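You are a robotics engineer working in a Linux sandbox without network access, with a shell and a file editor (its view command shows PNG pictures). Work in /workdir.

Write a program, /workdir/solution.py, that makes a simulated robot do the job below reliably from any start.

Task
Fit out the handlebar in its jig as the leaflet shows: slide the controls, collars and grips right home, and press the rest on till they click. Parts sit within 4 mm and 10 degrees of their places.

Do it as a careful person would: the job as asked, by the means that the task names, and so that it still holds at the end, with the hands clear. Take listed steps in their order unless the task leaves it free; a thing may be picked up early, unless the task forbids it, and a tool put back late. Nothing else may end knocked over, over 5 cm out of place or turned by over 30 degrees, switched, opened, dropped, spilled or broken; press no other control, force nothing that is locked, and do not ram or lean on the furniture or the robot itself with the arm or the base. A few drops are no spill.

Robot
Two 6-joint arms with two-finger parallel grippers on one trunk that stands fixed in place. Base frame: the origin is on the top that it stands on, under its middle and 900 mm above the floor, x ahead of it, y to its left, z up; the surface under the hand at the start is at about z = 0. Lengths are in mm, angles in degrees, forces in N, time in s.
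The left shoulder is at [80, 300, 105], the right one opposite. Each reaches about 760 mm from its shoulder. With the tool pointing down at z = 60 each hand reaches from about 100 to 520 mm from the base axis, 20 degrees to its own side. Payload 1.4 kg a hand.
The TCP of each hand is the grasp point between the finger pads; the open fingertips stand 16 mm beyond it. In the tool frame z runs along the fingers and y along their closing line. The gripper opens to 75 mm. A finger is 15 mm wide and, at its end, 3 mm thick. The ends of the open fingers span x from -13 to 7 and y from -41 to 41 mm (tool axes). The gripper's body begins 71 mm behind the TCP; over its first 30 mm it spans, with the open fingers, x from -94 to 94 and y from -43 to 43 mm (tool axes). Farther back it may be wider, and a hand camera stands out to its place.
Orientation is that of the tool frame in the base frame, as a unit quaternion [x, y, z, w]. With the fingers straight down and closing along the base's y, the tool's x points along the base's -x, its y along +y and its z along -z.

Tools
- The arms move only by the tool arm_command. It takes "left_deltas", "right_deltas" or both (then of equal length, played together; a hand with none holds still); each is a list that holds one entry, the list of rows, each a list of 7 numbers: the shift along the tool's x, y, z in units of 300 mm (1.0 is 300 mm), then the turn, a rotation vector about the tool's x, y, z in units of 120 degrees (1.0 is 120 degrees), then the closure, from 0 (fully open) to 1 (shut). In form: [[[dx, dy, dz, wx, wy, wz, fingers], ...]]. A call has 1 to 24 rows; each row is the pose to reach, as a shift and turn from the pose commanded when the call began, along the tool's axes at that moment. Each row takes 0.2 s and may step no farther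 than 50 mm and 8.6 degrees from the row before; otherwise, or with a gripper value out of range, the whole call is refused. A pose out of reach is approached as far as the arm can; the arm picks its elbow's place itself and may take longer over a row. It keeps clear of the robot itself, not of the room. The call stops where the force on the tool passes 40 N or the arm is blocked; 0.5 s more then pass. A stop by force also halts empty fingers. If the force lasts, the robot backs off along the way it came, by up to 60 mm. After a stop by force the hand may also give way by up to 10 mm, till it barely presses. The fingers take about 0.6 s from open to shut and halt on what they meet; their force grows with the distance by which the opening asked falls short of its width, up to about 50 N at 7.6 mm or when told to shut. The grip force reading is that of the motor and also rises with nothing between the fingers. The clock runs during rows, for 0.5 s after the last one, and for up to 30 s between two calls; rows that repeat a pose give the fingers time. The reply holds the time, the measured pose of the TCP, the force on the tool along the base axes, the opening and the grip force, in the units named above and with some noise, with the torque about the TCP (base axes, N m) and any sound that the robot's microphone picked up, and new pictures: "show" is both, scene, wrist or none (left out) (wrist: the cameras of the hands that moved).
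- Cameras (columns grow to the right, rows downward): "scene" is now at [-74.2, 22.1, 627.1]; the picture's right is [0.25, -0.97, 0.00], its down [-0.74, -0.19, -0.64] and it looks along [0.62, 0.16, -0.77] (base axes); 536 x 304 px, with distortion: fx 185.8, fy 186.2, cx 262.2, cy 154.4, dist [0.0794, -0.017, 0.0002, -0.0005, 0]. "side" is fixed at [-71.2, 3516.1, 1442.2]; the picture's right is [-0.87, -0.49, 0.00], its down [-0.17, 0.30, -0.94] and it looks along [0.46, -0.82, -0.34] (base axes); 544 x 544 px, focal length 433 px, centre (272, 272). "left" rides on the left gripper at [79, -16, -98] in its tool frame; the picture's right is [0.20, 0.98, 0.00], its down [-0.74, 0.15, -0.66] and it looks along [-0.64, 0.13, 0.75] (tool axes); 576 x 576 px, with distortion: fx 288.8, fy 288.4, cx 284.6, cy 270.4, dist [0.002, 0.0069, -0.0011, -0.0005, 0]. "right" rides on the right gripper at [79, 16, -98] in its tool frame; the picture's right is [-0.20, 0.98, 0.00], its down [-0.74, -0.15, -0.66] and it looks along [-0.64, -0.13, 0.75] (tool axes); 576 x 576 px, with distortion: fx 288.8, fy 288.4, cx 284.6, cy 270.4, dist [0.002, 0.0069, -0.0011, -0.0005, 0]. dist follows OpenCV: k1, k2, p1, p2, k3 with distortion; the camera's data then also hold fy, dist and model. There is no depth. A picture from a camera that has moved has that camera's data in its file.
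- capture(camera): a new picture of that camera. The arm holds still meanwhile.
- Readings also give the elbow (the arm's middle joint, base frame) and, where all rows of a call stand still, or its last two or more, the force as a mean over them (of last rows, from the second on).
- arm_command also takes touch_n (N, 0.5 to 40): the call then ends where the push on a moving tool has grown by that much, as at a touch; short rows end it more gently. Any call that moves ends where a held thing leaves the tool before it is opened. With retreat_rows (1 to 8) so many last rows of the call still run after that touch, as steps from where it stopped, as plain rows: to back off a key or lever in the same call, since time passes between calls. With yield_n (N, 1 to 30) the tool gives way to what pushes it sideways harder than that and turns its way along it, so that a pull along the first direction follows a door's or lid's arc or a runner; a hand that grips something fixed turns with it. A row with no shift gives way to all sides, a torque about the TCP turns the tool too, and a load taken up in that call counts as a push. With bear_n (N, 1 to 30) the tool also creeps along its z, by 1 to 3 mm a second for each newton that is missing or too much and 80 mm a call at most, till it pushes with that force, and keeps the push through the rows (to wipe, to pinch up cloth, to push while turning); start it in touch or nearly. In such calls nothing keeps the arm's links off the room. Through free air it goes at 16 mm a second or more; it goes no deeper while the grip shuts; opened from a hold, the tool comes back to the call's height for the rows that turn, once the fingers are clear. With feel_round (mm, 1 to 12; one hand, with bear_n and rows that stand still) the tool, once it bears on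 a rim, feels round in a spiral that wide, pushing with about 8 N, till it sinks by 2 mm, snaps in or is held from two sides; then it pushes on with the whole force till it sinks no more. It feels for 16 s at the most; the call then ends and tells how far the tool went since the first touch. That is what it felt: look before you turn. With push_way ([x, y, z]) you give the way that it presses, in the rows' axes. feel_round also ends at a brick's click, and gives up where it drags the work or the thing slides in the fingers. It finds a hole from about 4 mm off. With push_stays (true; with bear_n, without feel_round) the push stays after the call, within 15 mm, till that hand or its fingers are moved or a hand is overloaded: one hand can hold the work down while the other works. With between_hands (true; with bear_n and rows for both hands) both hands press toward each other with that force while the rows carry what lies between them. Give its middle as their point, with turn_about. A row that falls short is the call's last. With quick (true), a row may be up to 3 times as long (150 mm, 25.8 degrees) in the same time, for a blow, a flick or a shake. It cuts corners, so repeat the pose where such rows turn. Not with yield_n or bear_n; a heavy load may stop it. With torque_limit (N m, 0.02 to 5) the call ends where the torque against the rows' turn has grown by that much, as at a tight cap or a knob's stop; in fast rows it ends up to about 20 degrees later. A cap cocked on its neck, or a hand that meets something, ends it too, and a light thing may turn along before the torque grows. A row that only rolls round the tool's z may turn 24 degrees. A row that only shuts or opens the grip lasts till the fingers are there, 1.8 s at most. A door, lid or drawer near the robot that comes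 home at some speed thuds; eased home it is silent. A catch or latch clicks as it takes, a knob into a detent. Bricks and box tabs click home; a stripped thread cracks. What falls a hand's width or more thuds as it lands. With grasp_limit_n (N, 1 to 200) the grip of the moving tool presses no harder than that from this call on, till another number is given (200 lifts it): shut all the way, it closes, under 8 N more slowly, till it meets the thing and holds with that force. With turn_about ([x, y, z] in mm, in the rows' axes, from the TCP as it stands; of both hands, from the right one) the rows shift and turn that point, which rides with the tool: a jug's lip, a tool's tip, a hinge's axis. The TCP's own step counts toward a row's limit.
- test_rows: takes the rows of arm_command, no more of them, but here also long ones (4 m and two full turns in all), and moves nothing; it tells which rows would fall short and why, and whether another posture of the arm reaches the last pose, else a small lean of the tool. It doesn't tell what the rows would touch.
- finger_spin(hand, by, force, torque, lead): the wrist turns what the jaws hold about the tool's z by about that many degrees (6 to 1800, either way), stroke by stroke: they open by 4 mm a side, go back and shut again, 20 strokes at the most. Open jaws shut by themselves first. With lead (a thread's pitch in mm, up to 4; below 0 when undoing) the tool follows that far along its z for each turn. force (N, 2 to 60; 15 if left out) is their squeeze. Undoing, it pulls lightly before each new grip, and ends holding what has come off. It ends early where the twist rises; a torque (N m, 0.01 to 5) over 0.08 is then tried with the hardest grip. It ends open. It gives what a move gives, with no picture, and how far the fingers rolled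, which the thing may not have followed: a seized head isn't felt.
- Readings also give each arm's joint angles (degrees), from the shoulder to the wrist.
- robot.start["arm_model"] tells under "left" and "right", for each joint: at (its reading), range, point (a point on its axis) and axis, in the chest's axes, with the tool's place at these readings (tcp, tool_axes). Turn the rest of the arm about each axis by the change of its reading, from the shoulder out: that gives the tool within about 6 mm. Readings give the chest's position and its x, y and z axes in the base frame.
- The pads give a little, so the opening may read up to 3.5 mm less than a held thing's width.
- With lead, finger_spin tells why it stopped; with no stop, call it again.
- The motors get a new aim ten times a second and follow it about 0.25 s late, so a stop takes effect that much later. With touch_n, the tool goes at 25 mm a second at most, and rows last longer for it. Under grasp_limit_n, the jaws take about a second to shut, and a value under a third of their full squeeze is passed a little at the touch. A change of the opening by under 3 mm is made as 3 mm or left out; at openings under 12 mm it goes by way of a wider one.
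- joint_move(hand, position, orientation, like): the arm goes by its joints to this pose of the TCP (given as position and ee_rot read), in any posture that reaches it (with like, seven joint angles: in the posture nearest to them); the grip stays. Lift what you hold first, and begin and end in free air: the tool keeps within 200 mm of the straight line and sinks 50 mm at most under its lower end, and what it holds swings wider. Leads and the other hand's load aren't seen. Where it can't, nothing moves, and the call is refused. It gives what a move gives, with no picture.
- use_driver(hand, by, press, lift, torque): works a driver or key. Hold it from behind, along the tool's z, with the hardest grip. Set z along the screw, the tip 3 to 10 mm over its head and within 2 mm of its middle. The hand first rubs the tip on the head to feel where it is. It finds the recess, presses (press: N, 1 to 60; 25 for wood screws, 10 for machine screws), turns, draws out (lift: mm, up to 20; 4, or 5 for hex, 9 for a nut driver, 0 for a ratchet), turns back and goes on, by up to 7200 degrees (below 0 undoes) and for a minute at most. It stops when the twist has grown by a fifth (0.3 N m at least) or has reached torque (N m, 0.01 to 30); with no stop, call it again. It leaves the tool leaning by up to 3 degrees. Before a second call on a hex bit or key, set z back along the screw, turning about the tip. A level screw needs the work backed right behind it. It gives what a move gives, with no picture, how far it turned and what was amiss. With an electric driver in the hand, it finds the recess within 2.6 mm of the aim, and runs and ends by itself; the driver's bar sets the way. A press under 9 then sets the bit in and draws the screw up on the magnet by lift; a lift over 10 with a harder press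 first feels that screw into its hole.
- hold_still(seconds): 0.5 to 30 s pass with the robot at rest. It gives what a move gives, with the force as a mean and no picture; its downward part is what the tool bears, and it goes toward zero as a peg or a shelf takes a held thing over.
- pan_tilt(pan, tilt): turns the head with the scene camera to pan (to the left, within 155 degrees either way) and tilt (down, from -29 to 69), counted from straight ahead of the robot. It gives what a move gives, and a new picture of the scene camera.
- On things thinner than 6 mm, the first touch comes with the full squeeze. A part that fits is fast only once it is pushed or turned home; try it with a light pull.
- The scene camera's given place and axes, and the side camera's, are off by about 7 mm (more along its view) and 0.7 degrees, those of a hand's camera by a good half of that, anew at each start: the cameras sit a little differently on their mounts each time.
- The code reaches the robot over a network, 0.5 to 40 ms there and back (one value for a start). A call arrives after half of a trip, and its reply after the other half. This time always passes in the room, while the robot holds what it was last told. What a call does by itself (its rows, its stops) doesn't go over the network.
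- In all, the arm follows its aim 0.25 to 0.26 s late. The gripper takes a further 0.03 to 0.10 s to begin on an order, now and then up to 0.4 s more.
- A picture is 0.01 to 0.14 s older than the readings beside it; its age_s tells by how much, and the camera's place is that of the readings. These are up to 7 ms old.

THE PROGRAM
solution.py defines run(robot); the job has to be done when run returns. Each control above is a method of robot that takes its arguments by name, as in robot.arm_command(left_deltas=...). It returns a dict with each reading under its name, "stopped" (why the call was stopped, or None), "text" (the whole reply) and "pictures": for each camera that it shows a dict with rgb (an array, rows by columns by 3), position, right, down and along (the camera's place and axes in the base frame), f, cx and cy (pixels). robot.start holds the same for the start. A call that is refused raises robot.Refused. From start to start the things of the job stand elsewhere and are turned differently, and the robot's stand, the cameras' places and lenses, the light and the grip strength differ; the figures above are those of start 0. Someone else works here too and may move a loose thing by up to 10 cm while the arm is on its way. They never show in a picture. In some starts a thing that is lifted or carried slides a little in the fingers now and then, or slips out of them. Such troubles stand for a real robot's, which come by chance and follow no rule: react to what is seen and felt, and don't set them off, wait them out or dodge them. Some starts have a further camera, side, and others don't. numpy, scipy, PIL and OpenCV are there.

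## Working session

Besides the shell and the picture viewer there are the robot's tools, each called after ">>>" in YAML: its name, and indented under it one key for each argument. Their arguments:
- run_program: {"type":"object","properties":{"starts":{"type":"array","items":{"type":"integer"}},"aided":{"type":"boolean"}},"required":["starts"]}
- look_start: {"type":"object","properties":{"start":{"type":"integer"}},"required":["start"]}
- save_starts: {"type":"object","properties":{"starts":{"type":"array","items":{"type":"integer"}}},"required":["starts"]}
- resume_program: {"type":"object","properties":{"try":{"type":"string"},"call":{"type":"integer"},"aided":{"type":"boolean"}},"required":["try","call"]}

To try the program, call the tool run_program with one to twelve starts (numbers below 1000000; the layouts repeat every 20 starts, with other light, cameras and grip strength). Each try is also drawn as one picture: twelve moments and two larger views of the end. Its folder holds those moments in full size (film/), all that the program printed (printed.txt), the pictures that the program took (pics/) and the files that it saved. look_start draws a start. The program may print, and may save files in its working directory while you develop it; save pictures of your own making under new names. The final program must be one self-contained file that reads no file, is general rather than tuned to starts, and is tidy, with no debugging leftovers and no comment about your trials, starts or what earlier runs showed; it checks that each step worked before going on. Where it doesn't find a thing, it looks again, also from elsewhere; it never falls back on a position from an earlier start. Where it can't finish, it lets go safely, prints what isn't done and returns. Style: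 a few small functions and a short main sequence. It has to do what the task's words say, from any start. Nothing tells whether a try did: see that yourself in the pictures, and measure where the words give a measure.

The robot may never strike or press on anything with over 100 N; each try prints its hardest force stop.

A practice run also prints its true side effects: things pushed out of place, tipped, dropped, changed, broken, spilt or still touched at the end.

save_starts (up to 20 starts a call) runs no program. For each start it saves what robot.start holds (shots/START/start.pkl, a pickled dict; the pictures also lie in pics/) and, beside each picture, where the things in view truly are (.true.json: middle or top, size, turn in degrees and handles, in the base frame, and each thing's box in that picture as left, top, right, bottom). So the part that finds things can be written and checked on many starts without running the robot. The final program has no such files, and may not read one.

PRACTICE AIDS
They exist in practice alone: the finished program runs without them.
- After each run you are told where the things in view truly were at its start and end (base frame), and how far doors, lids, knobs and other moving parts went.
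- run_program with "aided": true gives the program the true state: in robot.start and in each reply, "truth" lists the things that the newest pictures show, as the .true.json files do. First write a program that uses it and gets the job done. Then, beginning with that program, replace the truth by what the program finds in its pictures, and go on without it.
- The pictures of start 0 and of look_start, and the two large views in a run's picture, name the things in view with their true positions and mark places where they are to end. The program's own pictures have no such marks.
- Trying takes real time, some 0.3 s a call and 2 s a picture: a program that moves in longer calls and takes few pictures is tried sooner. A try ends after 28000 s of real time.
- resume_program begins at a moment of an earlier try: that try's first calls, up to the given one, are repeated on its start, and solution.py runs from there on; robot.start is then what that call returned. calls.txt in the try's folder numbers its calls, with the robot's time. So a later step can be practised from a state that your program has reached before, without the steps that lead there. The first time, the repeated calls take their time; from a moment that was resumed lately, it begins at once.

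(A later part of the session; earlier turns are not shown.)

View /tmp/a.png

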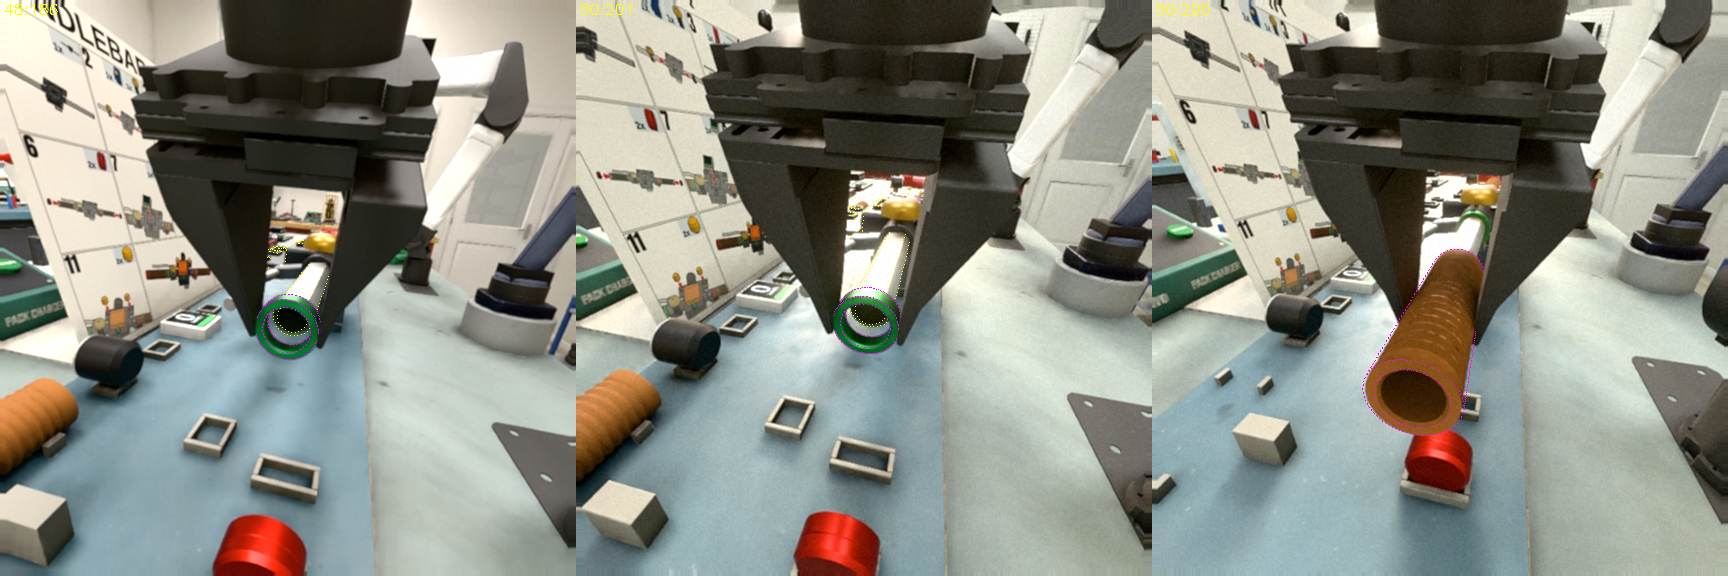

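```bash
cd /workdir; wc -l src/*; cat src/a_geometry.py src/b_things.py
```

```text
  178 src/a_geometry.py
  168 src/b_things.py
  109 src/c_picture.py
  223 src/d_arm.py
  131 src/e_looking.py
  287 src/f_job.py
   68 src/g_main.py
 1164 total
"""Fits out the handlebar in the leaflet's order.

The world frame is the jig's: origin in the middle of the bar, y along it to the left, z up. Poses are
4 x 4 matrices, lengths are in mm. Things are found by colour in the hand cameras' pictures and then
measured by fitting their outlines; the jig serves as the target that corrects the arms' readings.
"""
from contextlib import suppress

import cv2
import numpy as np
from scipy.spatial import cKDTree
from scipy.spatial.transform import Rotation

inv, norm = np.linalg.inv, np.linalg.norm
UP = np.array([0.0, 0.0, 1.0])
RANDOM = np.random.default_rng(0)


# ---------------------------------------------------------------- poses

def pose(p=(0, 0, 0), R=np.eye(3)):
    T = np.eye(4)
    T[:3, :3], T[:3, 3] = R, p
    return T


def twist(v):
    """The pose of a shift and a rotation vector."""
    return pose(v[:3], cv2.Rodrigues(np.array(v[3:], float))[0])


def between(A, B):
    """Shift and rotation vector that lead from pose A to pose B, in A's axes."""
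    T = inv(A) @ B
    return np.r_[T[:3, 3], Rotation.from_matrix(T[:3, :3]).as_rotvec()]


def turn(axis, degrees):
    return twist(np.r_[0, 0, 0, np.eye(3)["xyz".index(axis)] * np.radians(degrees)])


def heading(T):
    return np.degrees(np.arctan2(T[1, 0], T[0, 0]))


def shifted(T, by):
    return pose(by) @ T


def carry(T, points):
    return np.asarray(points) @ T[:3, :3].T + T[:3, 3]


def unit(v):
    return v / (norm(v, axis=-1, keepdims=True) + 1e-12)


def doubt(mm, degrees):
    """Covariance of a pose from the spreads of its shift and its turn."""
    return np.diag(np.r_[np.ones(3) * mm, np.ones(3) * np.radians(degrees)] ** 2)


def pointing(yaw, lean, roll=0):
    """Fingers down with the camera toward the robot, then leant to the camera's side and turned."""
    return turn("z", yaw) @ turn("x", roll) @ turn("y", 180 - lean)


# ---------------------------------------------------------------- shapes

def loft(outlines, at=(0, 0, 0), axis="z"):
    """A solid through stacked outlines: its quads, its edges and the two quads that meet at each edge."""
    P = np.roll(np.array(outlines, float), "zxy".index(axis), axis=2) + at
    Q = np.roll(P, -1, axis=1)
    quads = np.stack([P[:-1], Q[:-1], Q[1:], P[1:]], 2)
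    n = np.arange(quads[..., 0, 0].size).reshape(quads.shape[:2])
    edges = np.r_[np.stack([P[1:-1], Q[1:-1]], 2), np.stack([P[:-1], P[1:]], 2)]
    sides = np.r_[np.stack([n[:-1], n[1:]], 2), np.stack([np.roll(n, 1, 1), n], 2)]
    return quads.reshape(-1, 4, 3), edges.reshape(-1, 2, 3), sides.reshape(-1, 2)


def lathe(profile, at=(0, 0, 0), axis="z", start=0.0, n=28):
    """A round solid from (radius, height) pairs; a start angle leaves a flat on it."""
    a = np.linspace(start, 2 * np.pi - start, n, endpoint=start > 0)
    return loft([np.c_[r * np.cos(a), r * np.sin(a), np.full(n, h)] for r, h in profile], at, axis)


def oblong(profile, at=(0, 0, 0)):
    """A solid from (half length, half width, height) triples."""
    return loft([[(a, b, h), (-a, b, h), (-a, -b, h), (a, -b, h)] for a, b, h in profile], at)


def box(x0, x1, half, z0, z1, y=0):
    a = (x1 - x0) / 2
    return oblong([(0, 0, z0), (a, half, z0), (a, half, z1), (0, 0, z1)], (x0 + a, y, 0))


def rounded_box(x0, x1, half, z0, z1, r):
    bend = np.radians([0, 30, 60, 90])
    a = np.concatenate([bend + k * np.pi / 2 for k in range(4)])
    corners = np.repeat([(1, 1), (-1, 1), (-1, -1), (1, -1)], 4, axis=0) * ((x1 - x0) / 2 - r, half - r)
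    levels = [(0, 0, z0)] + [(1, r * np.sin(b), z0 + r - r * np.cos(b)) for b in bend]
    levels += [(1, r * np.cos(b), z1 - r + r * np.sin(b)) for b in bend] + [(0, 0, z1)]
    return loft([np.c_[k * corners + s * np.c_[np.cos(a), np.sin(a)], np.full(16, h)] for k, s, h in levels],
                ((x0 + x1) / 2, 0, 0))


def tube(outer, inner, half, flat=np.inf):
    """A tube along y, whose bore may have a flat at its top."""
    a = np.arange(28) * np.pi / 14
    skin, bore = (np.c_[np.minimum(r * np.cos(a), top), r * np.sin(a)] for r, top in ((outer, np.inf), (inner, flat)))
    stations = (bore, -half), (skin, -half), (skin, half), (bore, half), (bore, -half), (skin, -half)
    return loft([np.c_[outline, np.full(28, y)] for outline, y in stations], axis="y")


def dome(r, z0, z1, top):
    return [(0, z0), (r, z0)] + [(r * np.cos(a), z1 + (top - z1) * np.sin(a)) for a in np.linspace(0, np.pi / 2, 7)]


def rod(path, r):
    """A round rod along level points (x, y, z) that run in y."""
    a = np.arange(12) * np.pi / 6
    stations = [(path[0], 0)] + [(p, r) for p in path] + [(path[-1], 0)]
    return loft([np.c_[z + s * np.cos(a), x + s * np.sin(a), np.full(12, y)] for (x, y, z), s in stations], axis="y")


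def dotted(quads):
    """Points about 3 mm apart all over the quads."""
    def dots(a, b, c, d):
        s, t = (np.linspace(0, 1, 2 + int(max(norm(u), norm(v)) / 3)) for u, v in ((b - a, c - d), (d - a, c - b)))
        s, t = s[:, None, None], t[:, None]
        return ((a + s * (b - a)) * (1 - t) + (d + s * (c - d)) * t).reshape(-1, 3)
    points = np.concatenate([dots(*quad) for quad in quads])
    return points[np.unique(np.round(points / 2.5), axis=0, return_index=True)[1]]


class Shape:
    """Solids that form one rigid thing."""

    def __init__(self, *solids):
        starts = np.cumsum([0] + [len(solid[0]) for solid in solids])
        self.quads = np.concatenate([solid[0] for solid in solids])
        self.edges = np.concatenate([solid[1] for solid in solids])
        self.sides = np.concatenate([solid[2] + start for solid, start in zip(solids, starts)])
        self.normals = unit(np.cross(self.quads[:, 2] - self.quads[:, 0], self.quads[:, 3] - self.quads[:, 1]))
        self.real = (norm(self.normals[self.sides], axis=2) > 0.5).all(1)
        self.real &= norm(self.edges[:, 0] - self.edges[:, 1], axis=1) > 1e-6
        self.sharp = self.normals[self.sides].prod(1).sum(1) < 0.8
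        self.skin, self.skins = dotted(self.quads), [dotted(solid[0]) for solid in solids]

    def facing(self, eye):
        return ((eye - self.quads[:, 0]) * self.normals).sum(1) > 1e-6

    def outline(self, eye, step):
        """Points on the rims and sharp edges that face the eye, step radians apart, with their directions."""
        front = self.facing(eye)[self.sides]
        shown = self.real & ((front[:, 0] != front[:, 1]) | (self.sharp & front.all(1)))
        a, b = self.edges[shown, 0], self.edges[shown, 1]
        length = np.cumsum(np.r_[0, norm(unit(a - eye) - unit(b - eye), axis=1)])
        t = np.interp(np.arange(step / 2, length[-1], step), length, np.arange(len(length)))
        a, b, t = a[t.astype(int)], b[t.astype(int)], t[:, None] % 1
        near = t * norm(a - eye, axis=1, keepdims=True) / norm(b - eye, axis=1, keepdims=True)
        return a + near / (1 - t + near) * (b - a), unit(b - a)


def hidden(points, blockers):
    """Which points lie behind one of the blockers (shape, pose), all in the camera's axes."""
    out, rays = np.zeros(len(points), bool), unit(points)
    for shape, T in blockers:
        front = shape.facing(inv(T)[:3, 3])
        quads, normals = carry(T, shape.quads[front]), shape.normals[front] @ T[:3, :3].T
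        middle = unit(quads.sum((0, 1)))
        cone = (unit(quads) @ middle).min(initial=1)
        near = np.flatnonzero(~out & ((rays @ middle >= cone) | (cone < 0.1)))
        behind = points[near] @ normals.T < (normals * quads[:, 0]).sum(1) - 0.15
        for k in range(4):
            behind &= points[near] @ np.cross(quads[:, k], quads[:, (k + 1) % 4]).T <= 0
        out[near] = behind.any(1)
    return out


# ---------------------------------------------------------------- the hand, the jig and the parts

def finger(side):
    sections = [(-69, 0, 0, 3, 0), (-69, -94, 6.3, 3, 27), (-58, -90, 6.3, 3, 26), (-45, -60.3, 6.3, 3.1, 19),
                (-10.3, -28.6, 6.3, 0.8, 6.7), (16, -5.4, 6.7, -0.1, 2.6), (16, 0, 0, 1, 0)]
    return Shape(loft([[(x1, side * (gap + thick), z), (x0, side * (gap + thick), z), (x0, side * gap, z),
                        (x1, side * gap, z)][::side] for z, x0, x1, gap, thick in sections]))


FINGERS = {side: finger(side) for side in (1, -1)}
PALM = Shape(box(-94, 8, 50, -101, -62), lathe([(0, -210), (38, -210), (38, -101), (0, -101)], (-44, 0, 0)))
CAMERA = Shape(box(-13, 13, 13, -24, 2))
FINGERTIP, WRIST = pose((0.6, 0, 16)), np.array([-44, 0, -166])


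def fingers(opening):
    return [(shape, pose((0, side * opening / 2, 0))) for side, shape in FINGERS.items()]


def hand(opening):
    return fingers(opening) + [(PALM, np.eye(4))]


MAT = -82.0          # height of the mat under the bar
TABLE = -94.0        # height of the table that the mat's board and the robot stand on
AHEAD = 178.0        # foot of the leaflet, which leans back by 1 in 5
LEAFLET = -250, 170  # its right and its left edge
TUBE_END = 208.0     # end of the bar's tube, out of which a tapered plug stands
BAR_END = 210.0
RIM = 5.2            # height of the rims round the sockets

JIG = Shape(
    rounded_box(-51.5, 42, 34, -19.3, 12, 2),
    rounded_box(42, 82, 54, -9.5, -4.5, 1.5),
    lathe([(0, -TUBE_END), (11, -TUBE_END), (11, TUBE_END), (0, TUBE_END)], axis="y", start=np.arccos(8.5 / 11)),
    lathe([(0, -BAR_END), (8.1, -BAR_END), (9.3, -TUBE_END)], axis="y"),
    lathe([(9.3, TUBE_END), (8.1, BAR_END), (0, BAR_END)], axis="y"),
    lathe([(0, -56), (15, -56), (15, -34)], axis="y"),
    lathe([(15, 34), (15, 56), (0, 56)], axis="y"),
    oblong([(28.1, 23.1, 12), (28.1, 23.1, 16.3), (25.9, 20.9, 16.3), (25.9, 20.9, 12)], (6, 0, 0)),
    oblong([(10.2, 10.2, -4.5), (10.2, 10.2, 0.3), (7.8, 7.8, 0.3), (7.8, 7.8, -4.5)], (67, 0, 0)),
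    lathe([(9.7, 12), (9.7, 16.3), (7.8, 16.3), (7.8, 12)], (-40, 0, 0)),
    *[lathe([(9.7, -4.5), (9.7, -0.6), (7.7, -0.6), (7.7, -4.5)], (66.8, y, 0)) for y in (42, -42)],
    *[box(-0.3, 12.3, 1.1, 11, 12.2, y) for y in (-6, -2, 2, 6)])

BAR_DOTS = np.array([(0, side * y, 8.5) for side in (1, -1) for y in range(65, 205, 27)])
JIG_COLOURS = [(BAR_DOTS, (1.05, 1.05, 1.1)),
               (np.r_[BAR_DOTS[::2] + (24, 0, 0), BAR_DOTS[1::2] - (24, 0, 8)], (0.53, 0.67, 0.75)),
               (np.array([(x, y, 12) for x in (-45, -20, 5, 30) for y in (-28, 28)]), (0.56, 0.59, 0.64))]


def rubber(width):
    """A grip that the fingers have squashed to this width."""
    quads, edges, sides = tube(16.3, 12.6, 50)
    scale = (np.clip(width / 32.4, 0.7, 1), 1, 1)
    return Shape((quads * scale, edges * scale, sides))


RING, FOOT = tube(15.7, 12.1, 8.8, flat=9.7), box(-7.6, 7.6, 7.6, -25.6, -14.5)
SWITCH = Shape(RING, FOOT, box(-24.1, -12.9, 8.4, -3.1, 13.6), box(-24, -13.9, 5.7, 13.6, 18.5))
BELL = Shape(lathe(dome(18.6, 18.8, 23.7, 34.5)), RING, FOOT, box(-26.8, -10, 3.9, 11.8, 14.6))
THROTTLE = Shape(RING, FOOT, box(-35.3, -14.5, 8.6, -8.3, -3.8))
BRAKE = Shape(rod([(37.3, 4.6, 1.6), (45.2, 31.4, 1.6), (40.1, 71.2, 1.6), (42.1, 104, 1.6)], 4.6),
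              RING, box(14.5, 41.9, 7.5, -5.1, 4.6), FOOT)
COLLAR = Shape(tube(15.7, 11.9, 4.8))
GRIP = rubber(32.4)
CAP = Shape(lathe([(0, 0), (12.7, 0), (12.7, -7), (15.7, -7), (15.7, 5.7), (13.8, 7), (0, 7)], axis="y"))
DISPLAY = Shape(box(-19.9, -13.7, 15.3, 13, 13.8), box(-24.7, 24.7, 19.9, 0, 13.7), box(-21.7, 21.7, 16.8, 13, 13.75))
COVER = Shape(oblong([(29, 24.2, 16.1), (29, 24.2, 0), (31.9, 26.9, 0), (31.9, 26.9, 16.5), (23, 18.1, 16.5),
                      (23, 18.1, 16.1), (29, 24.2, 16.1), (29, 24.2, 0)]))
KEY = Shape(lathe([(0, 0), (6.8, 0), (6.8, 13.2), (5.4, 14.6), (0, 14.6)]))
LAMP = Shape(lathe([(0, -16), (11.2, -16), (15.8, -12), (15.8, 14.9), (13.2, 16), (0, 16)], axis="x"),
             box(-6.8, 6.8, 6.8, -23, -14))
SIGNAL = Shape(lathe(dome(9.9, 5.8, 16.3, 23.3)), lathe([(0, 0), (6.2, 0), (6.2, 5.8)]))


class Part:
    """A part with the colours of its first solids, its place, its height over the mat, and the holds that it allows."""

    def __init__(self, name, shape, colours, home, height, holds):
        self.name, self.shape, self.colours, self.home, self.holds = name, shape, colours, home, holds
        self.lying = pose((0, 0, MAT + height))
        self.on_bar = norm(home[[0, 2], 3]) < 1
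        self.way = np.array([0, -np.sign(home[1, 3]), 0]) if self.on_bar else -UP
        self.entry = TUBE_END - abs(home[1, 3]) - shape.skin[:, 1].min() if self.on_bar else RIM
        along = self.way @ home[:3, :3]
        self.nose = along * (shape.skin @ along).max()
        self.soft, self.round, self.clicks = shape is GRIP, shape in (KEY, SIGNAL), shape is CAP or not self.on_bar
        self.pose, self.taken_at, self.tries, self.heard, self.fitted = None, None, 0, 0, False

    def unsure(self, mm, degrees):
        """Covariance of its pose where it rests; the brake lever's weight tips it."""
        height, tilt = (2.5, 3) if self.pose is not None and self.engaged() else (1, 0.7)
        return doubt((mm, mm, height), (tilt, tilt + 5 * (self.shape is BRAKE), degrees))

    def levelled(self):
        """Its pose with the scatter of the measurement taken out, where it is in its fitting or on the mat."""
        if self.engaged():
            return self.before_home(self.shortfall())
        if self.pose[2, 3] > self.lying[2, 3] + 20:
            return self.pose
        return pose((*self.pose[:2, 3], 0)) @ turn("z", 0 if self.round else heading(self.pose)) @ self.lying

    def before_home(self, distance):
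        return shifted(self.home, -self.way * distance)

    def shortfall(self):
        """How far it still has to go along its way."""
        return (self.home[:3, 3] - self.pose[:3, 3]) @ self.way

    def engaged(self):
        """Whether it is on the bar or in its socket."""
        return self.shortfall() < self.entry - 2 and norm(np.cross(self.pose[:3, 3] - self.home[:3, 3], self.way)) < 5

    def seated(self):
        return norm(self.pose[:3, 3] - self.home[:3, 3]) < 4

    def choices(self):
        """The ways to take it; once it only lacks its click, the ways to set the shut fingers against its back."""
        if not (self.clicks and self.engaged()):
            return self.holds
        if self.on_bar:
            return holds((0, 14, 0), 0, [0], [15], -30) + holds((0, 14, 0), 0, [180], [15], 30)
        return holds((0, 0, self.shape.skin[:, 2].max() + 4), 0, range(0, 360, 45), [10, 0])


def holds(tip, width, yaws, leans, roll=0):
    """Poses of the tool in a part's frame, with the widths held, best first."""
    return [(pose(tip) @ pointing(yaw, lean, roll) @ inv(FINGERTIP), width) for lean in leans for yaw in yaws]


def leaflet():
    """The parts in the leaflet's order."""
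    def pair(name, shape, colours, y, hold):
        return [Part(f"{side} {name}", shape, colours, turn("z", yaw) @ pose((0, y, 0)), 16, hold)
                for side, yaw in (("right", 180), ("left", 0))]
    leans, round_about, iron, steel = (10, 20, 0, 30), range(0, 360, 30), (0.38, 0.4, 0.43), (0.64, 0.66, 0.7)
    return [
        Part("light switch", SWITCH, [(0.17, 0.36, 0.58)], pose((0, -65, 0)), 26,
             holds((-4.2, 0, -6), 39.8, [90], [20, 25, 30], 2)),
        Part("bell", BELL, [(0.72, 0.61, 0.3)], pose((0, 65, 0)), 26, holds((0, 0, 19), 37.2, [-90], [15])),
        Part("throttle", THROTTLE, [(0.68, 0.14, 0.09)], pose((0, -83, 0)), 26,
             holds((-10, 0, -12), 51.4, [90], [38])),
        Part("brake lever", BRAKE, [(0.8, 0.82, 0.85), iron, steel], pose((0, 83, 0)), 26,
             holds((13.1, -1, -4), 58.2, [-90], [36, 34])),
        *pair("collar", COLLAR, [(0.14, 0.48, 0.29)], 97, holds((0, 2, -3.5), 31.4, [-90], [30, 20, 10])),
        *pair("grip", GRIP, [(0.62, 0.39, 0.21)], 152, holds((0, 0, -7), 32.6, [-90], [20])),
        *pair("end cap", CAP, [(0.54, 0.13, 0.08)], BAR_END, holds((0, 3.5, -4.5), 31.4, [-90], [30, 24, 18])),
        Part("display", DISPLAY, [(0.48, 0.91, 0.63)], pose((6, 0, 12)), 0,
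             holds((0, 0, 9), 49.6, [-90, 90], leans) + holds((0, 0, 9), 39.8, [0, 180], leans)),
        Part("cover", COVER, [(0.99, 0.62, 0.43)], pose((6, 0, 12)), 0,
             holds((0, 0, 7), 53.8, [0, 180], leans) + holds((0, 0, 7), 63.8, [-90, 90], leans)),
        Part("key", KEY, [(0.31, 0.62, 0.45)], pose((-40, 0, 12)), 0, holds((0, 0, 9.5), 13.6, round_about, [20, 10])),
        Part("lamp", LAMP, [(0.16, 0.17, 0.18)], pose((67, 0, 18.5)), 23,
             holds((0, 0, -5), 32, [-90, 90], leans) + holds((0, 0, -6), 31.6, [0, 180], leans)),
        *[Part(f"{side} signal", SIGNAL, [(0.92, 0.74, 0.37)], pose((66.8, y, -4.5)), 0,
               holds((0, 0, 10), 19.2, round_about, leans)) for side, y in (("right", -42), ("left", 42))]]


def steps(parts):
    """The parts one by one, but the end caps together: pressed against each other, they don't push the jig along.

    The brake lever droops in the play of its ring while the rest is fitted, so it is set straight once more.
    """
    caps, brake = ([part for part in parts if part.shape is shape] for shape in (CAP, BRAKE))
    return [caps if part in caps else [part] for part in parts if part is not caps[1]] + [brake]
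```

```bash
cd /workdir; cat src/c_picture.py src/d_arm.py
```

```text
# ---------------------------------------------------------------- pictures

class Picture:
    """An undistorted picture of a hand camera. Poses and points are in the camera's axes."""

    def __init__(self, shot):
        self.f = np.array([shot["f"], shot.get("fy", shot["f"])])
        self.centre = np.array([shot["cx"], shot["cy"]]) - 0.5
        self.size = shot["rgb"].shape[1::-1]
        K = np.array([[self.f[0], 0, self.centre[0]], [0, self.f[1], self.centre[1]], [0, 0, 1]])
        maps = cv2.initUndistortRectifyMap(K, np.array(shot.get("dist", np.zeros(5))), None, K, self.size, cv2.CV_32FC1)
        self.rgb = cv2.remap(shot["rgb"], *maps, cv2.INTER_CUBIC, borderMode=cv2.BORDER_REPLICATE)
        tone = cv2.GaussianBlur(np.sqrt(self.rgb.astype(np.float32) + 10), (0, 0), 0.7)
        self.gx, self.gy = cv2.Scharr(tone, -1, 1, 0) / 32, cv2.Scharr(tone, -1, 0, 1) / 32
        xx, yy, xy = (self.gx ** 2).sum(2), (self.gy ** 2).sum(2), (self.gx * self.gy).sum(2)
        grain = np.dstack([xx - yy, 2 * xy]) / (xx + yy + 0.1)[..., None]
        self.grain = {blur: cv2.GaussianBlur(grain, (0, 0), blur) for blur in (4, 2, 1)}

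    def project(self, points):
        return points[..., :2] / np.maximum(points[..., 2:], 1e-3) * self.f + self.centre

    def likeness(self, colour, width):
        """How like the colour each pixel is, in patches up to this width. The brightest grey is taken for white."""
        rgb, colour = cv2.GaussianBlur(self.rgb.astype(np.float32), (0, 0), 1) + 8, np.float32(colour)
        rgb /= rgb[rgb.min(2) >= np.percentile(rgb.min(2), 85)].mean(0)
        value = rgb.max(2)
        tint = ((rgb / value[..., None] - colour / colour.max()) ** 2).sum(2)
        like = np.exp(-tint / 0.07 - np.log(value / colour.max()) ** 2 / 0.3)
        return cv2.morphologyEx(like, cv2.MORPH_TOPHAT, np.ones((width, width)))

    def uncovered(self, blockers):
        """1 for each pixel that shows none of the blockers, else 0."""
        mask = np.ones(self.size[::-1], np.float32)
        for shape, T in blockers:
            quads = carry(T, shape.quads[shape.facing(inv(T)[:3, 3])])
            for quad in np.int32(self.project(quads[(quads[..., 2] > 5).all(1)]).round()):
                cv2.fillConvexPoly(mask, quad, 0)
        return mask

    def visible(self, group, T, others):
        """Outline points of a group of (shape, pose) at T that are in plain view, with the edges' normals."""
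        placed, found = [(shape, T @ at) for shape, at in group], []
        for shape, at in placed:
            points, ways = shape.outline(inv(at)[:3, 3], 3.5 / self.f[0])
            found.append(np.c_[carry(at, points), ways @ at[:3, :3].T])
        found = np.concatenate(found)
        pixels = self.project(found[:, :3])
        found = found[(found[:, 2] > 30) & ((pixels > 5) & (pixels < np.subtract(self.size, 6))).all(1)]
        points, ways = np.hsplit(found[~hidden(found[:, :3], placed + others)], 2)
        along = unit(ways[:, :2] * points[:, 2:] - points[:, :2] * ways[:, 2:])
        return carry(inv(T), points), np.c_[-along[:, 1], along[:, 0]]

    def slopes(self, points, normals, T):
        """How many pixels each point moves along its normal as T shifts and turns."""
        seen = carry(T, points)
        slope = normals * self.f / seen[:, 2:]
        slope = np.c_[slope, -(slope * seen[:, :2]).sum(1) / seen[:, 2]] @ T[:3, :3]
        return np.c_[slope, np.cross(points, slope)]

    def search(self, points, normals, T, spread):
        """The pose within the spread round T at which most points fall on edges of their own direction."""
        keep, root = slice(None, None, 1 + len(points) // 200), np.linalg.cholesky(spread)
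        points, (a, b), J = points[keep], normals[keep].T, self.slopes(points, normals, T)[keep] @ root
        moves = np.concatenate([np.tile(np.eye(3)[:, None], (1, len(points), 1)), np.cross(np.eye(3)[:, None], points)])
        moves, best = root.T @ (moves @ T[:3, :3].T).reshape(6, -1), np.zeros((1, 6))
        for blur, jitter, share in ((4, 30, 1.1), (4, 4, 0.5), (2, 2, 0.5), (2, 1, 0.5), (1, 0.7, 0.5), (1, 0.4, 0.5)):
            steps = np.linalg.cholesky(inv(np.eye(6) / share ** 2 + J.T @ J / len(J) / jitter ** 2))
            tries = np.r_[best, best[RANDOM.integers(len(best), size=1000)] + RANDOM.normal(size=(1000, 6)) @ steps.T]
            pixels = self.project(np.float32(carry(T, points) + (tries @ moves).reshape(len(tries), -1, 3)))
            grain = cv2.remap(self.grain[blur], np.float32(pixels), None, cv2.INTER_LINEAR)
            score = (grain[..., 0] * (a * a - b * b) + grain[..., 1] * 2 * a * b).mean(1) - 0.003 * (tries ** 2).sum(1)
            best = tries[np.argsort(-score)[:60]]
        return T @ twist(root @ best[0])

    def nearest_edges(self, pixels, normals, reach):
        """How far along each normal the likeliest edge lies, and its strength."""
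        steps = np.arange(-np.ceil(reach) - 1, np.ceil(reach) + 1.5)
        places = (pixels[:, None] + steps[:, None] * normals[:, None]).astype(np.float32)
        gx, gy = (cv2.remap(g, places, None, cv2.INTER_LINEAR) for g in (self.gx, self.gy))
        a, b = normals.T[..., None, None]
        strength = np.maximum(norm(gx * a + gy * b, axis=2) - norm(gx * b - gy * a, axis=2), 0)
        before, here, after = strength[:, :-2], strength[:, 1:-1], strength[:, 2:]
        offset = steps[1:-1] + np.clip((before - after) / np.minimum(2 * (before - 2 * here + after), -1e-9), -1, 1)
        merit = ((here >= before) & (here > after)) * np.sqrt(here) * np.exp(-(offset / reach) ** 2)
        best = np.arange(len(pixels)), merit.argmax(1)
        return offset[best], here[best] * (merit[best] > 0)

    def fit(self, group, guess, spread, others):
        """Pose of a rigid group, its covariance, and the share of its outline that the picture bears out."""
        T, prior = guess, inv(spread)
        for stage, reach in enumerate((None, 4, 3, 2, 2, 1.5, 1.5)):
            if stage in (0, 1, 4):
                points, normals = self.visible(group, T, others)
                if len(points) < 12:
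                    return guess, spread, 0.0
            if reach is None:
                T = self.search(points, normals, T, spread)
                continue
            pixels = self.project(carry(T, points))
            offset, strength = self.nearest_edges(pixels, normals, reach)
            for _ in range(3):
                miss = offset + ((pixels - self.project(carry(T, points))) * normals).sum(1)
                J = self.slopes(points, normals, T)
                weight = np.minimum(strength / 0.3, 1) / (1 + (3 * miss / reach) ** 2) / 2
                information = prior + J.T @ (J * weight[:, None])
                T = T @ twist(np.linalg.solve(information, J.T @ (weight * miss) + prior @ between(T, guess)))
        return T, inv(information), np.mean((abs(miss) < 1) & (strength > 0.1))


# ---------------------------------------------------------------- arms

JOINTS = [0, 1, 3, 4, 5, 6]
STIFFNESS = np.repeat([80e3, 10e3], 3)                   # of the joints, in N mm a radian
PLAY = np.radians([0.3, 0.3, 0.3, 0.5, 0.5, 0.7])        # what a joint's reading is off by from move to move
OPEN = 75.0


class Setback(Exception):
    """A step did not work."""


def friction(q):
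    """How far friction keeps each joint behind its aim; the shoulder's grows with its load."""
    return np.radians([0.35, 0.85 + 0.75 * np.sin(q[1]), 0.9, 0.75, 0.78, 0.75])


def gape(width, more):
    """The opening that clears a thing of this width; fingers that only push stay shut."""
    return min(width + more, OPEN) if width else 0


class Arm:
    """An arm whose flaws (place of its foot, joint offsets, play) are learnt from its pictures of the jig."""

    def __init__(self, robot, side):
        self.robot, self.side, self.outward = robot, side, 1 if side == "left" else -1
        model = robot.start["arm_model"][side]
        self.rest, self.limits = np.radians(model["at"])[JOINTS], np.radians(model["range"])[JOINTS]
        pivots = np.array(model["point"])[JOINTS]
        self.axes, self.pivots = unit(np.array(model["axis"])[JOINTS]), pivots - pivots[0]
        self.tcp = pose(model["tcp"] - pivots[0], Rotation.from_matrix(np.transpose(model["tool_axes"])).as_matrix())
        self.foot = pose(pivots[0] + robot.start["chest position"])
        self.base, self.located = pose((-280, 0, TABLE)), False
        self.flaws = np.zeros(18)
        self.spread = np.diag(np.r_[30, 30, 12, np.radians([0.7, 0.7, 5] + [2] * 6), PLAY] ** 2)
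        self.q, self.aim, self.lag, self.sag = self.rest, self.rest, np.zeros(6), np.zeros(6)
        self.asked, self.work, self.held, self.hold, self.width = OPEN, None, None, np.eye(4), 0
        self.note(robot.start)
        self.mount = self.find_mount(robot.start["pictures"][side])

    def note(self, reply):
        """Takes over the readings; the play of each joint that has moved is unknown again."""
        q = np.radians(reply[self.side + "_joint angles"])[JOINTS]
        self.read = pose(reply[self.side + "_position"], Rotation.from_quat(reply[self.side + "_ee_rot"]).as_matrix())
        kept = np.r_[np.ones(12), np.exp(-abs(q - self.q) / np.radians(6))]
        self.flaws *= kept
        self.spread = self.spread * np.outer(kept, kept) + np.diag((1.02 - kept ** 2) * np.r_[np.zeros(12), PLAY] ** 2)
        self.spread[:6, :6] += doubt(0.1, 0.01)
        self.q, self.opening, self.force = q, reply[self.side + "_opening"], np.array(reply[self.side + "_force"])

    def find_mount(self, shot):
        """Where the camera truly sits on the tool, from how it sees the fingers."""
        stated = pose(shot["position"], Rotation.from_matrix(np.c_[shot["right"], shot["down"], shot["along"]]).as_matrix())
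        guess = inv(stated) @ self.read
        beyond = [(Shape(box(-110, 20, 90, -101, -50)), guess)]
        return inv(Picture(shot).fit(fingers(self.opening), guess, doubt(4, 0.3), beyond)[0])

    def chain(self, q):
        """The tool's pose from the foot at these joint angles, and its Jacobian in the tool's axes."""
        T, axes, pivots = np.eye(4), [], []
        for axis, pivot, angle in zip(self.axes, self.pivots, q - self.rest):
            axes.append(T[:3, :3] @ axis)
            pivots.append(carry(T, pivot))
            R = cv2.Rodrigues(axis * angle)[0]
            T = T @ pose(pivot - R @ pivot, R)
        T = T @ self.tcp
        return T, np.c_[np.cross(axes, T[:3, 3] - pivots) @ T[:3, :3], axes @ T[:3, :3]].T

    def tool(self, q=None, flaws=None):
        """Where the tool truly is at these readings."""
        q, flaws = self.q if q is None else q, self.flaws if flaws is None else flaws
        return self.base @ self.foot @ twist(flaws[:6]) @ self.chain(q + flaws[6:12] + flaws[12:])[0]

    def joints(self, goal, near=None):
        """The readings at which the tool is at the goal; at a joint's limit it gives up its turn first."""
        offsets, goal = self.flaws[6:12] + self.flaws[12:], inv(self.base @ self.foot @ twist(self.flaws[:6])) @ goal
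        q = np.array([self.axes[0, 2] * np.arctan2(goal[1, 3], goal[0, 3]), 0.4, 1.8, 0.9, 1.57, 0]) if near is None else near
        weight, (low, high) = np.repeat([1, 20], 3), self.limits.T + [[0.02], [-0.02]]
        for _ in range(30):
            T, J = self.chain(q + offsets)
            J, miss = J * weight[:, None], between(T, goal) * weight
            step = np.linalg.solve(J.T @ J + np.eye(6), J.T @ miss)
            J[:, ((q <= low) & (step < 0)) | ((q >= high) & (step > 0))] = 0
            step = np.linalg.solve(J.T @ J + np.eye(6), J.T @ miss)
            q = np.clip(q + step * min(1, 0.4 / (abs(step).max() + 1e-9)), low, high)
            if abs(step).max() < 1e-3:
                break
        return q

    def leeway(self, goal, force=np.zeros(3)):
        """Degrees left to the nearest joint limit with the tool pushing at the goal; below 0 if it is out of reach."""
        q = self.joints(goal)
        miss, aims = between(self.tool(q), goal), np.array([q, q + self.load(q, force)])
        return np.degrees(np.min([aims - self.limits[:, 0], self.limits[:, 1] - aims]) - norm(miss[3:])) - norm(miss[:3])

    def line(self, first, last):
        """Joint angles from first to last that take the tool along a straight line and turn it evenly."""
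        start, goal = self.tool(first), self.tool(last)
        way, path = between(start, goal), []
        for share in np.linspace(0, 1, 2 + int(norm(way[:3]) / 12 + abs(last - first).max() / 0.15)):
            q = first + share * (last - first)
            T = start @ twist(share * way)
            path.append(self.joints(T if norm(way[3:]) < 0.3 else pose(T[:3, 3], self.tool(q)[:3, :3]), q))
        return path

    def load(self, q, force):
        """How far the aims must lie beyond the joints for the held part, or the fingertips, to push with this force."""
        force = force @ self.tool(q)[:3, :3]
        point = (self.hold if self.held else FINGERTIP)[:3, 3]
        return self.chain(q)[1].T @ np.r_[force, np.cross(point, force)] / STIFFNESS

    def course(self, path, pace, force=np.zeros(3), shake=0.0):
        """Aims, one for each row, that lead through the joint angles of the path at pace mm a row.

        Each lies ahead by what friction and the push take. A fading shake at the end frees the joints of friction.
        """
        q, aims, paces, band = self.q, [self.aim], [], friction(path[-1])
        for goal, speed in zip(path, np.broadcast_to(pace, len(path))):
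            load = self.sag + self.load(goal, force)
            for there in np.linspace(q, goal, 2 + int(abs(goal - q).max() / 0.03))[1:]:
                self.lag, q = np.clip(self.lag + 20 * (there - q), -band, band), there
                aims.append(q + load + self.lag)
                paces.append(speed)
        poses = [self.chain(aim)[0] for aim in aims]
        steps = np.array([between(A, B) for A, B in zip(poses, poses[1:])])
        cost = np.maximum(norm(steps[:, :3], axis=1) / paces, norm(steps[:, 3:], axis=1) / 0.12)
        cost = np.cumsum(np.r_[0, cost + 1e-6])
        marks = np.linspace(0, cost[-1], 2 + int(cost[-1]))[1:]
        aims = list(np.transpose([np.interp(marks, cost, column) for column in np.transpose(aims)]))
        if shake:
            swings = np.linspace(shake, 0.85, 6) * np.tile([1, -1], 3)
            aims += [q + load + swing * band * [1, 1, -1, 1, 1, 1] for swing in swings.repeat(2)] + [q + load]
            self.lag = np.zeros(6)
        return np.clip(aims, *self.limits.T)

    def rows(self, aims):
        start, scale = self.chain(self.aim)[0], np.repeat([300, np.radians(120)], 3)
        return [[*map(float, between(start, self.chain(aim)[0]) / scale), 1 - self.asked / OPEN] for aim in aims]

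    def follow(self, path, pace, shake=0.0):
        """Moves through free air, and learns from where the joints come to rest how far they hang."""
        play({self: self.course(path, pace, shake=shake)}, wait=3)
        miss, band = self.aim - self.q - self.sag, friction(self.q) * (0.1 if shake else 1.3)
        self.lag = np.clip(miss, -band, band)
        miss = miss - self.lag
        if abs(miss).max() > np.radians(1.5):
            self.stand()
        else:
            self.sag = np.clip(self.sag + np.clip(0.7 * miss, -0.005, 0.005), -0.015, 0.015)
        if abs(miss).max() > np.radians(3):
            raise Setback("the hand met something on its way")

    def way_to(self, goal):
        return self.line(self.q, self.joints(goal, self.q))

    def move(self, goal, pace=8, shake=0.0):
        self.follow(self.way_to(goal), pace, shake)

    def stand(self):
        """Sets the aims on the joints as they stand, since a stop leaves them at a pose that isn't told."""
        self.aim, self.lag, T = self.q, np.zeros(6), self.read
        with suppress(self.robot.Refused):
            take_in([self], self.robot.joint_move(hand=self.side, position=T[:3, 3].tolist(),
                                                  orientation=Rotation.from_matrix(T[:3, :3]).as_quat().tolist()))

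    def grip(self, opening):
        self.asked = opening
        play({self: [self.aim]}, wait=2)

    def release(self):
        """Opens the fingers with no push left on them, so that the hand stays where it is."""
        self.stand()
        self.held = None
        self.grip(gape(self.width, 10))
        self.stand()

    def learn(self, picture, group, others, moved):
        """Fits the group, which stands in the world but may have moved a little, and corrects the flaws by it."""
        def view(flaws):
            return inv(self.tool(flaws=flaws) @ self.mount)
        guess = view(self.flaws)
        J = np.transpose([between(guess, view(self.flaws + 1e-4 * e)) / 1e-4 for e in np.eye(18)])
        before = self.spread + moved * np.pad(doubt(5, 0.8), (0, 12))
        spread = J @ before @ J.T
        T, left, quality = picture.fit(group, guess, spread, others)
        if quality > 0.5:
            gain = before @ J.T @ inv(spread)
            for _ in range(3):
                self.flaws = self.flaws + gain @ between(view(self.flaws), T)
            self.spread = before - gain @ (spread - left) @ gain.T
        return quality


def take_in(arms, reply):
    """Notes the readings of the arms that moved, and puts clicks and pops down to the parts that they work on."""
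    sounds = str(reply.get("heard"))
    for arm in arms:
        arm.note(reply)
        if arm.work:
            arm.work.heard += (sounds.count("snap") - sounds.count("pop")) / len(arms)


def play(courses, wait=0, **options):
    """Takes one arm or both through their aims and then waits so many rows."""
    count, robot = max(map(len, courses.values())) + wait, next(iter(courses)).robot
    for first in range(0, count, 24):
        aims = {arm: [course[min(i, len(course) - 1)] for i in range(first, min(first + 24, count))]
                for arm, course in courses.items()}
        try:
            reply = robot.arm_command(**{arm.side + "_deltas": [arm.rows(aims[arm])] for arm in courses}, **options)
        except robot.Refused as refusal:
            raise Setback(f"a move was refused ({refusal})")
        take_in(courses, reply)
        for arm in courses:
            arm.aim = aims[arm][-1]
            if reply["stopped"] or "out of reach" in reply["text"]:
                arm.stand()
        if reply["stopped"]:
            raise Setback("the hand was stopped")
    return reply
```

```bash
cd /workdir; cat src/e_looking.py
```

```text
# ---------------------------------------------------------------- looking

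FIELD = np.dstack(np.mgrid[-110:170:4, -440:440:4])      # where things are looked for


def scenery(parts, but=None):
    return [(JIG, np.eye(4))] + [(part.shape, part.pose) for part in parts if part.pose is not None and part is not but]


class View(Picture):
    """A new picture of an arm's camera, with the camera's pose in the world."""

    def __init__(self, arm):
        super().__init__(play({arm: [arm.aim]}, wait=1, show="wrist")["pictures"][arm.side])
        self.camera = arm.tool() @ arm.mount
        self.hand = [(shape, inv(arm.mount) @ T) for shape, T in hand(arm.opening)]

    def blockers(self, things):
        return self.hand + [(shape, inv(self.camera) @ T) for shape, T in things]

    def shown(self, shape, T, things):
        """How much of the outline of a shape at T is in plain view."""
        return len(self.visible([(shape, np.eye(4))], inv(self.camera) @ T, self.blockers(things))[0])

    def measure(self, shape, guess, spread, things):
        """The pose of a shape near the guess, and how well the picture bears it out."""
        T, _, quality = self.fit([(shape, np.eye(4))], inv(self.camera) @ guess, spread, self.blockers(things))
        return self.camera @ T, quality


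def coverage(views, maps, points, yaws):
    """For each yaw and each place of the field, the mean of the views' maps (value, weight) at the points."""
    votes = np.zeros((len(yaws), *FIELD.shape[:2], 2), np.float32)
    for point in points:
        level, plane = np.dstack([FIELD, np.full(FIELD.shape[:2], point[2])]), 0
        for view, values in zip(views, maps):
            seen = carry(inv(view.camera), level).astype(np.float32)
            weight = (seen[..., 2:] > 30) / (1 + (seen[..., 2:] / 300) ** 4) / len(points)
            plane = plane + weight * cv2.remap(values, view.project(seen).astype(np.float32), None, cv2.INTER_LINEAR)
        for layer, yaw in zip(votes, yaws):
            layer += np.roll(plane, -np.int32(np.round(carry(turn("z", yaw), point)[:2] / 4)), (0, 1))
    return votes[..., 0] / (votes[..., 1] + 0.3)


def spot(views, colours, width, lying, yaws, things, count):
    """Scores and poses at which a thing's coloured points fall best on their colours; the first yaw is the likeliest."""
    masks = [view.uncovered(view.blockers(things)) for view in views]
    apart = abs((yaws[:, None] - yaws + 180) % 360 - 180)
    score, found = (1 - apart[0] / 600)[:, None, None], []
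    for points, colour in colours:
        maps = [np.dstack([view.likeness(colour, width) * mask, mask]) for view, mask in zip(views, masks)]
        score = score * coverage(views, maps, carry(lying, points), yaws) ** (1 / len(colours))
    for _ in range(count):
        k, i, j = np.unravel_index(score.argmax(), score.shape)
        found.append((score[k, i, j], pose((*FIELD[i, j], 0)) @ turn("z", yaws[k]) @ lying))
        score[apart[k] <= 30, max(i - 4, 0):i + 5, max(j - 4, 0):j + 5] = 0
    return found


def find_jig(arm, view):
    """Moves the world's origin to the jig, if the picture shows it."""
    yaws = np.array(sorted(range(-40, 41, 4), key=abs))
    fits = [view.measure(JIG, T, doubt(10, 3), []) for _, T in spot([view], JIG_COLOURS, 301, np.eye(4), yaws, [], 4)]
    T, quality = max(fits, key=lambda fit: fit[1])
    if quality > 0.55 and view.shown(JIG, T, []) > 300:
        origin = pose((*T[:2, 3], 0)) @ turn("z", heading(T))
        arm.base, arm.located = inv(origin) @ arm.base, True


def find(part, views, parts, turned):
    """Looks for the part on the mat, by its colours and then by its outline. Returns whether it is there."""
    things, best, part.pose = scenery(parts, part), 0, None
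    yaws = heading(part.home) + turned + np.array(sorted(range(-90, 91, 15), key=abs))
    colours = [(skin[RANDOM.choice(len(skin), 24)], colour) for skin, colour in zip(part.shape.skins, part.colours)]
    width = 2 * max(int(np.ptp(part.shape.skins[0], axis=0).min()), 8) + 5
    for score, guess in spot(views, colours, width, part.lying, yaws, things, 30):
        if score < max(0.12, 1.1 * best):
            break
        nearest = sorted(views, key=lambda view: -view.shown(part.shape, guess, things))[:3]
        fits = [view.measure(part.shape, guess, part.unsure(5, 10), things) for view in nearest]
        weights = np.array([quality ** 4 + 1e-6 for _, quality in fits])
        quality = np.average([quality for _, quality in fits], weights=weights)
        merit = score * quality ** 2 * (0.3 if part.on_bar and guess[1, 3] * part.way[1] > 60 else 1)
        if quality > 0.5 and merit > best:
            part.pose, best = guess @ twist(np.average([between(guess, T) for T, _ in fits], 0, weights)), merit
    return part.pose is not None


def see_jig(arm, view, parts):
    """Corrects the arm's flaws by the view, if it shows enough of the jig."""
    jig, *others = scenery(parts)
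    if view.shown(*jig, others) > 120 and arm.learn(view, [jig], view.blockers(others), 0) < 0.5:
        arm.learn(view, [jig], view.blockers(others), 1)
    view.camera = arm.tool() @ arm.mount


def see_held(arm, view, parts):
    """Corrects the hold on the part in the hand, in which it may have slid. Its size tells little of its distance."""
    def measured(mm, degrees):
        spread = doubt(mm, degrees / (4 if part.round else 1)) - 0.95 * mm ** 2 * np.outer(ray, ray)
        return view.measure(rubber(arm.opening) if part.soft else part.shape, guess, spread, scenery(parts, part))
    part, guess = arm.held, arm.tool() @ arm.hold
    ray = np.r_[unit(carry(inv(guess), view.camera[:3, 3])), 0, 0, 0]
    near, far = measured(1.2, 1.5), measured(5, 8)
    T, quality = far if far[1] > near[1] + 0.2 else near
    if arm.opening < arm.width - 8 or (part.soft and quality < 0.3):
        arm.held, part.pose = None, part.pose if part.engaged() else None
        raise Setback(f"the {part.name} slipped out of the fingers")
    part.pose = T if quality > 0.45 else guess
    arm.hold = inv(arm.tool()) @ part.pose


def look(arm, parts):
    """Takes a view and learns from it where the hand and the part in it are."""
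    view = View(arm)
    if arm.held:
        arm.held.pose = arm.tool() @ arm.hold
    see_jig(arm, view, parts)
    if arm.held:
        see_held(arm, view, parts)
    return view


def see_part(arm, part, guess, spread, parts):
    """Takes a view and measures a part that is not in the hand. Returns whether it is near the guess."""
    T, quality = look(arm, parts).measure(part.shape, guess, spread, scenery(parts, part))
    if quality > 0.45:
        part.pose = T
    return quality > 0.45
```

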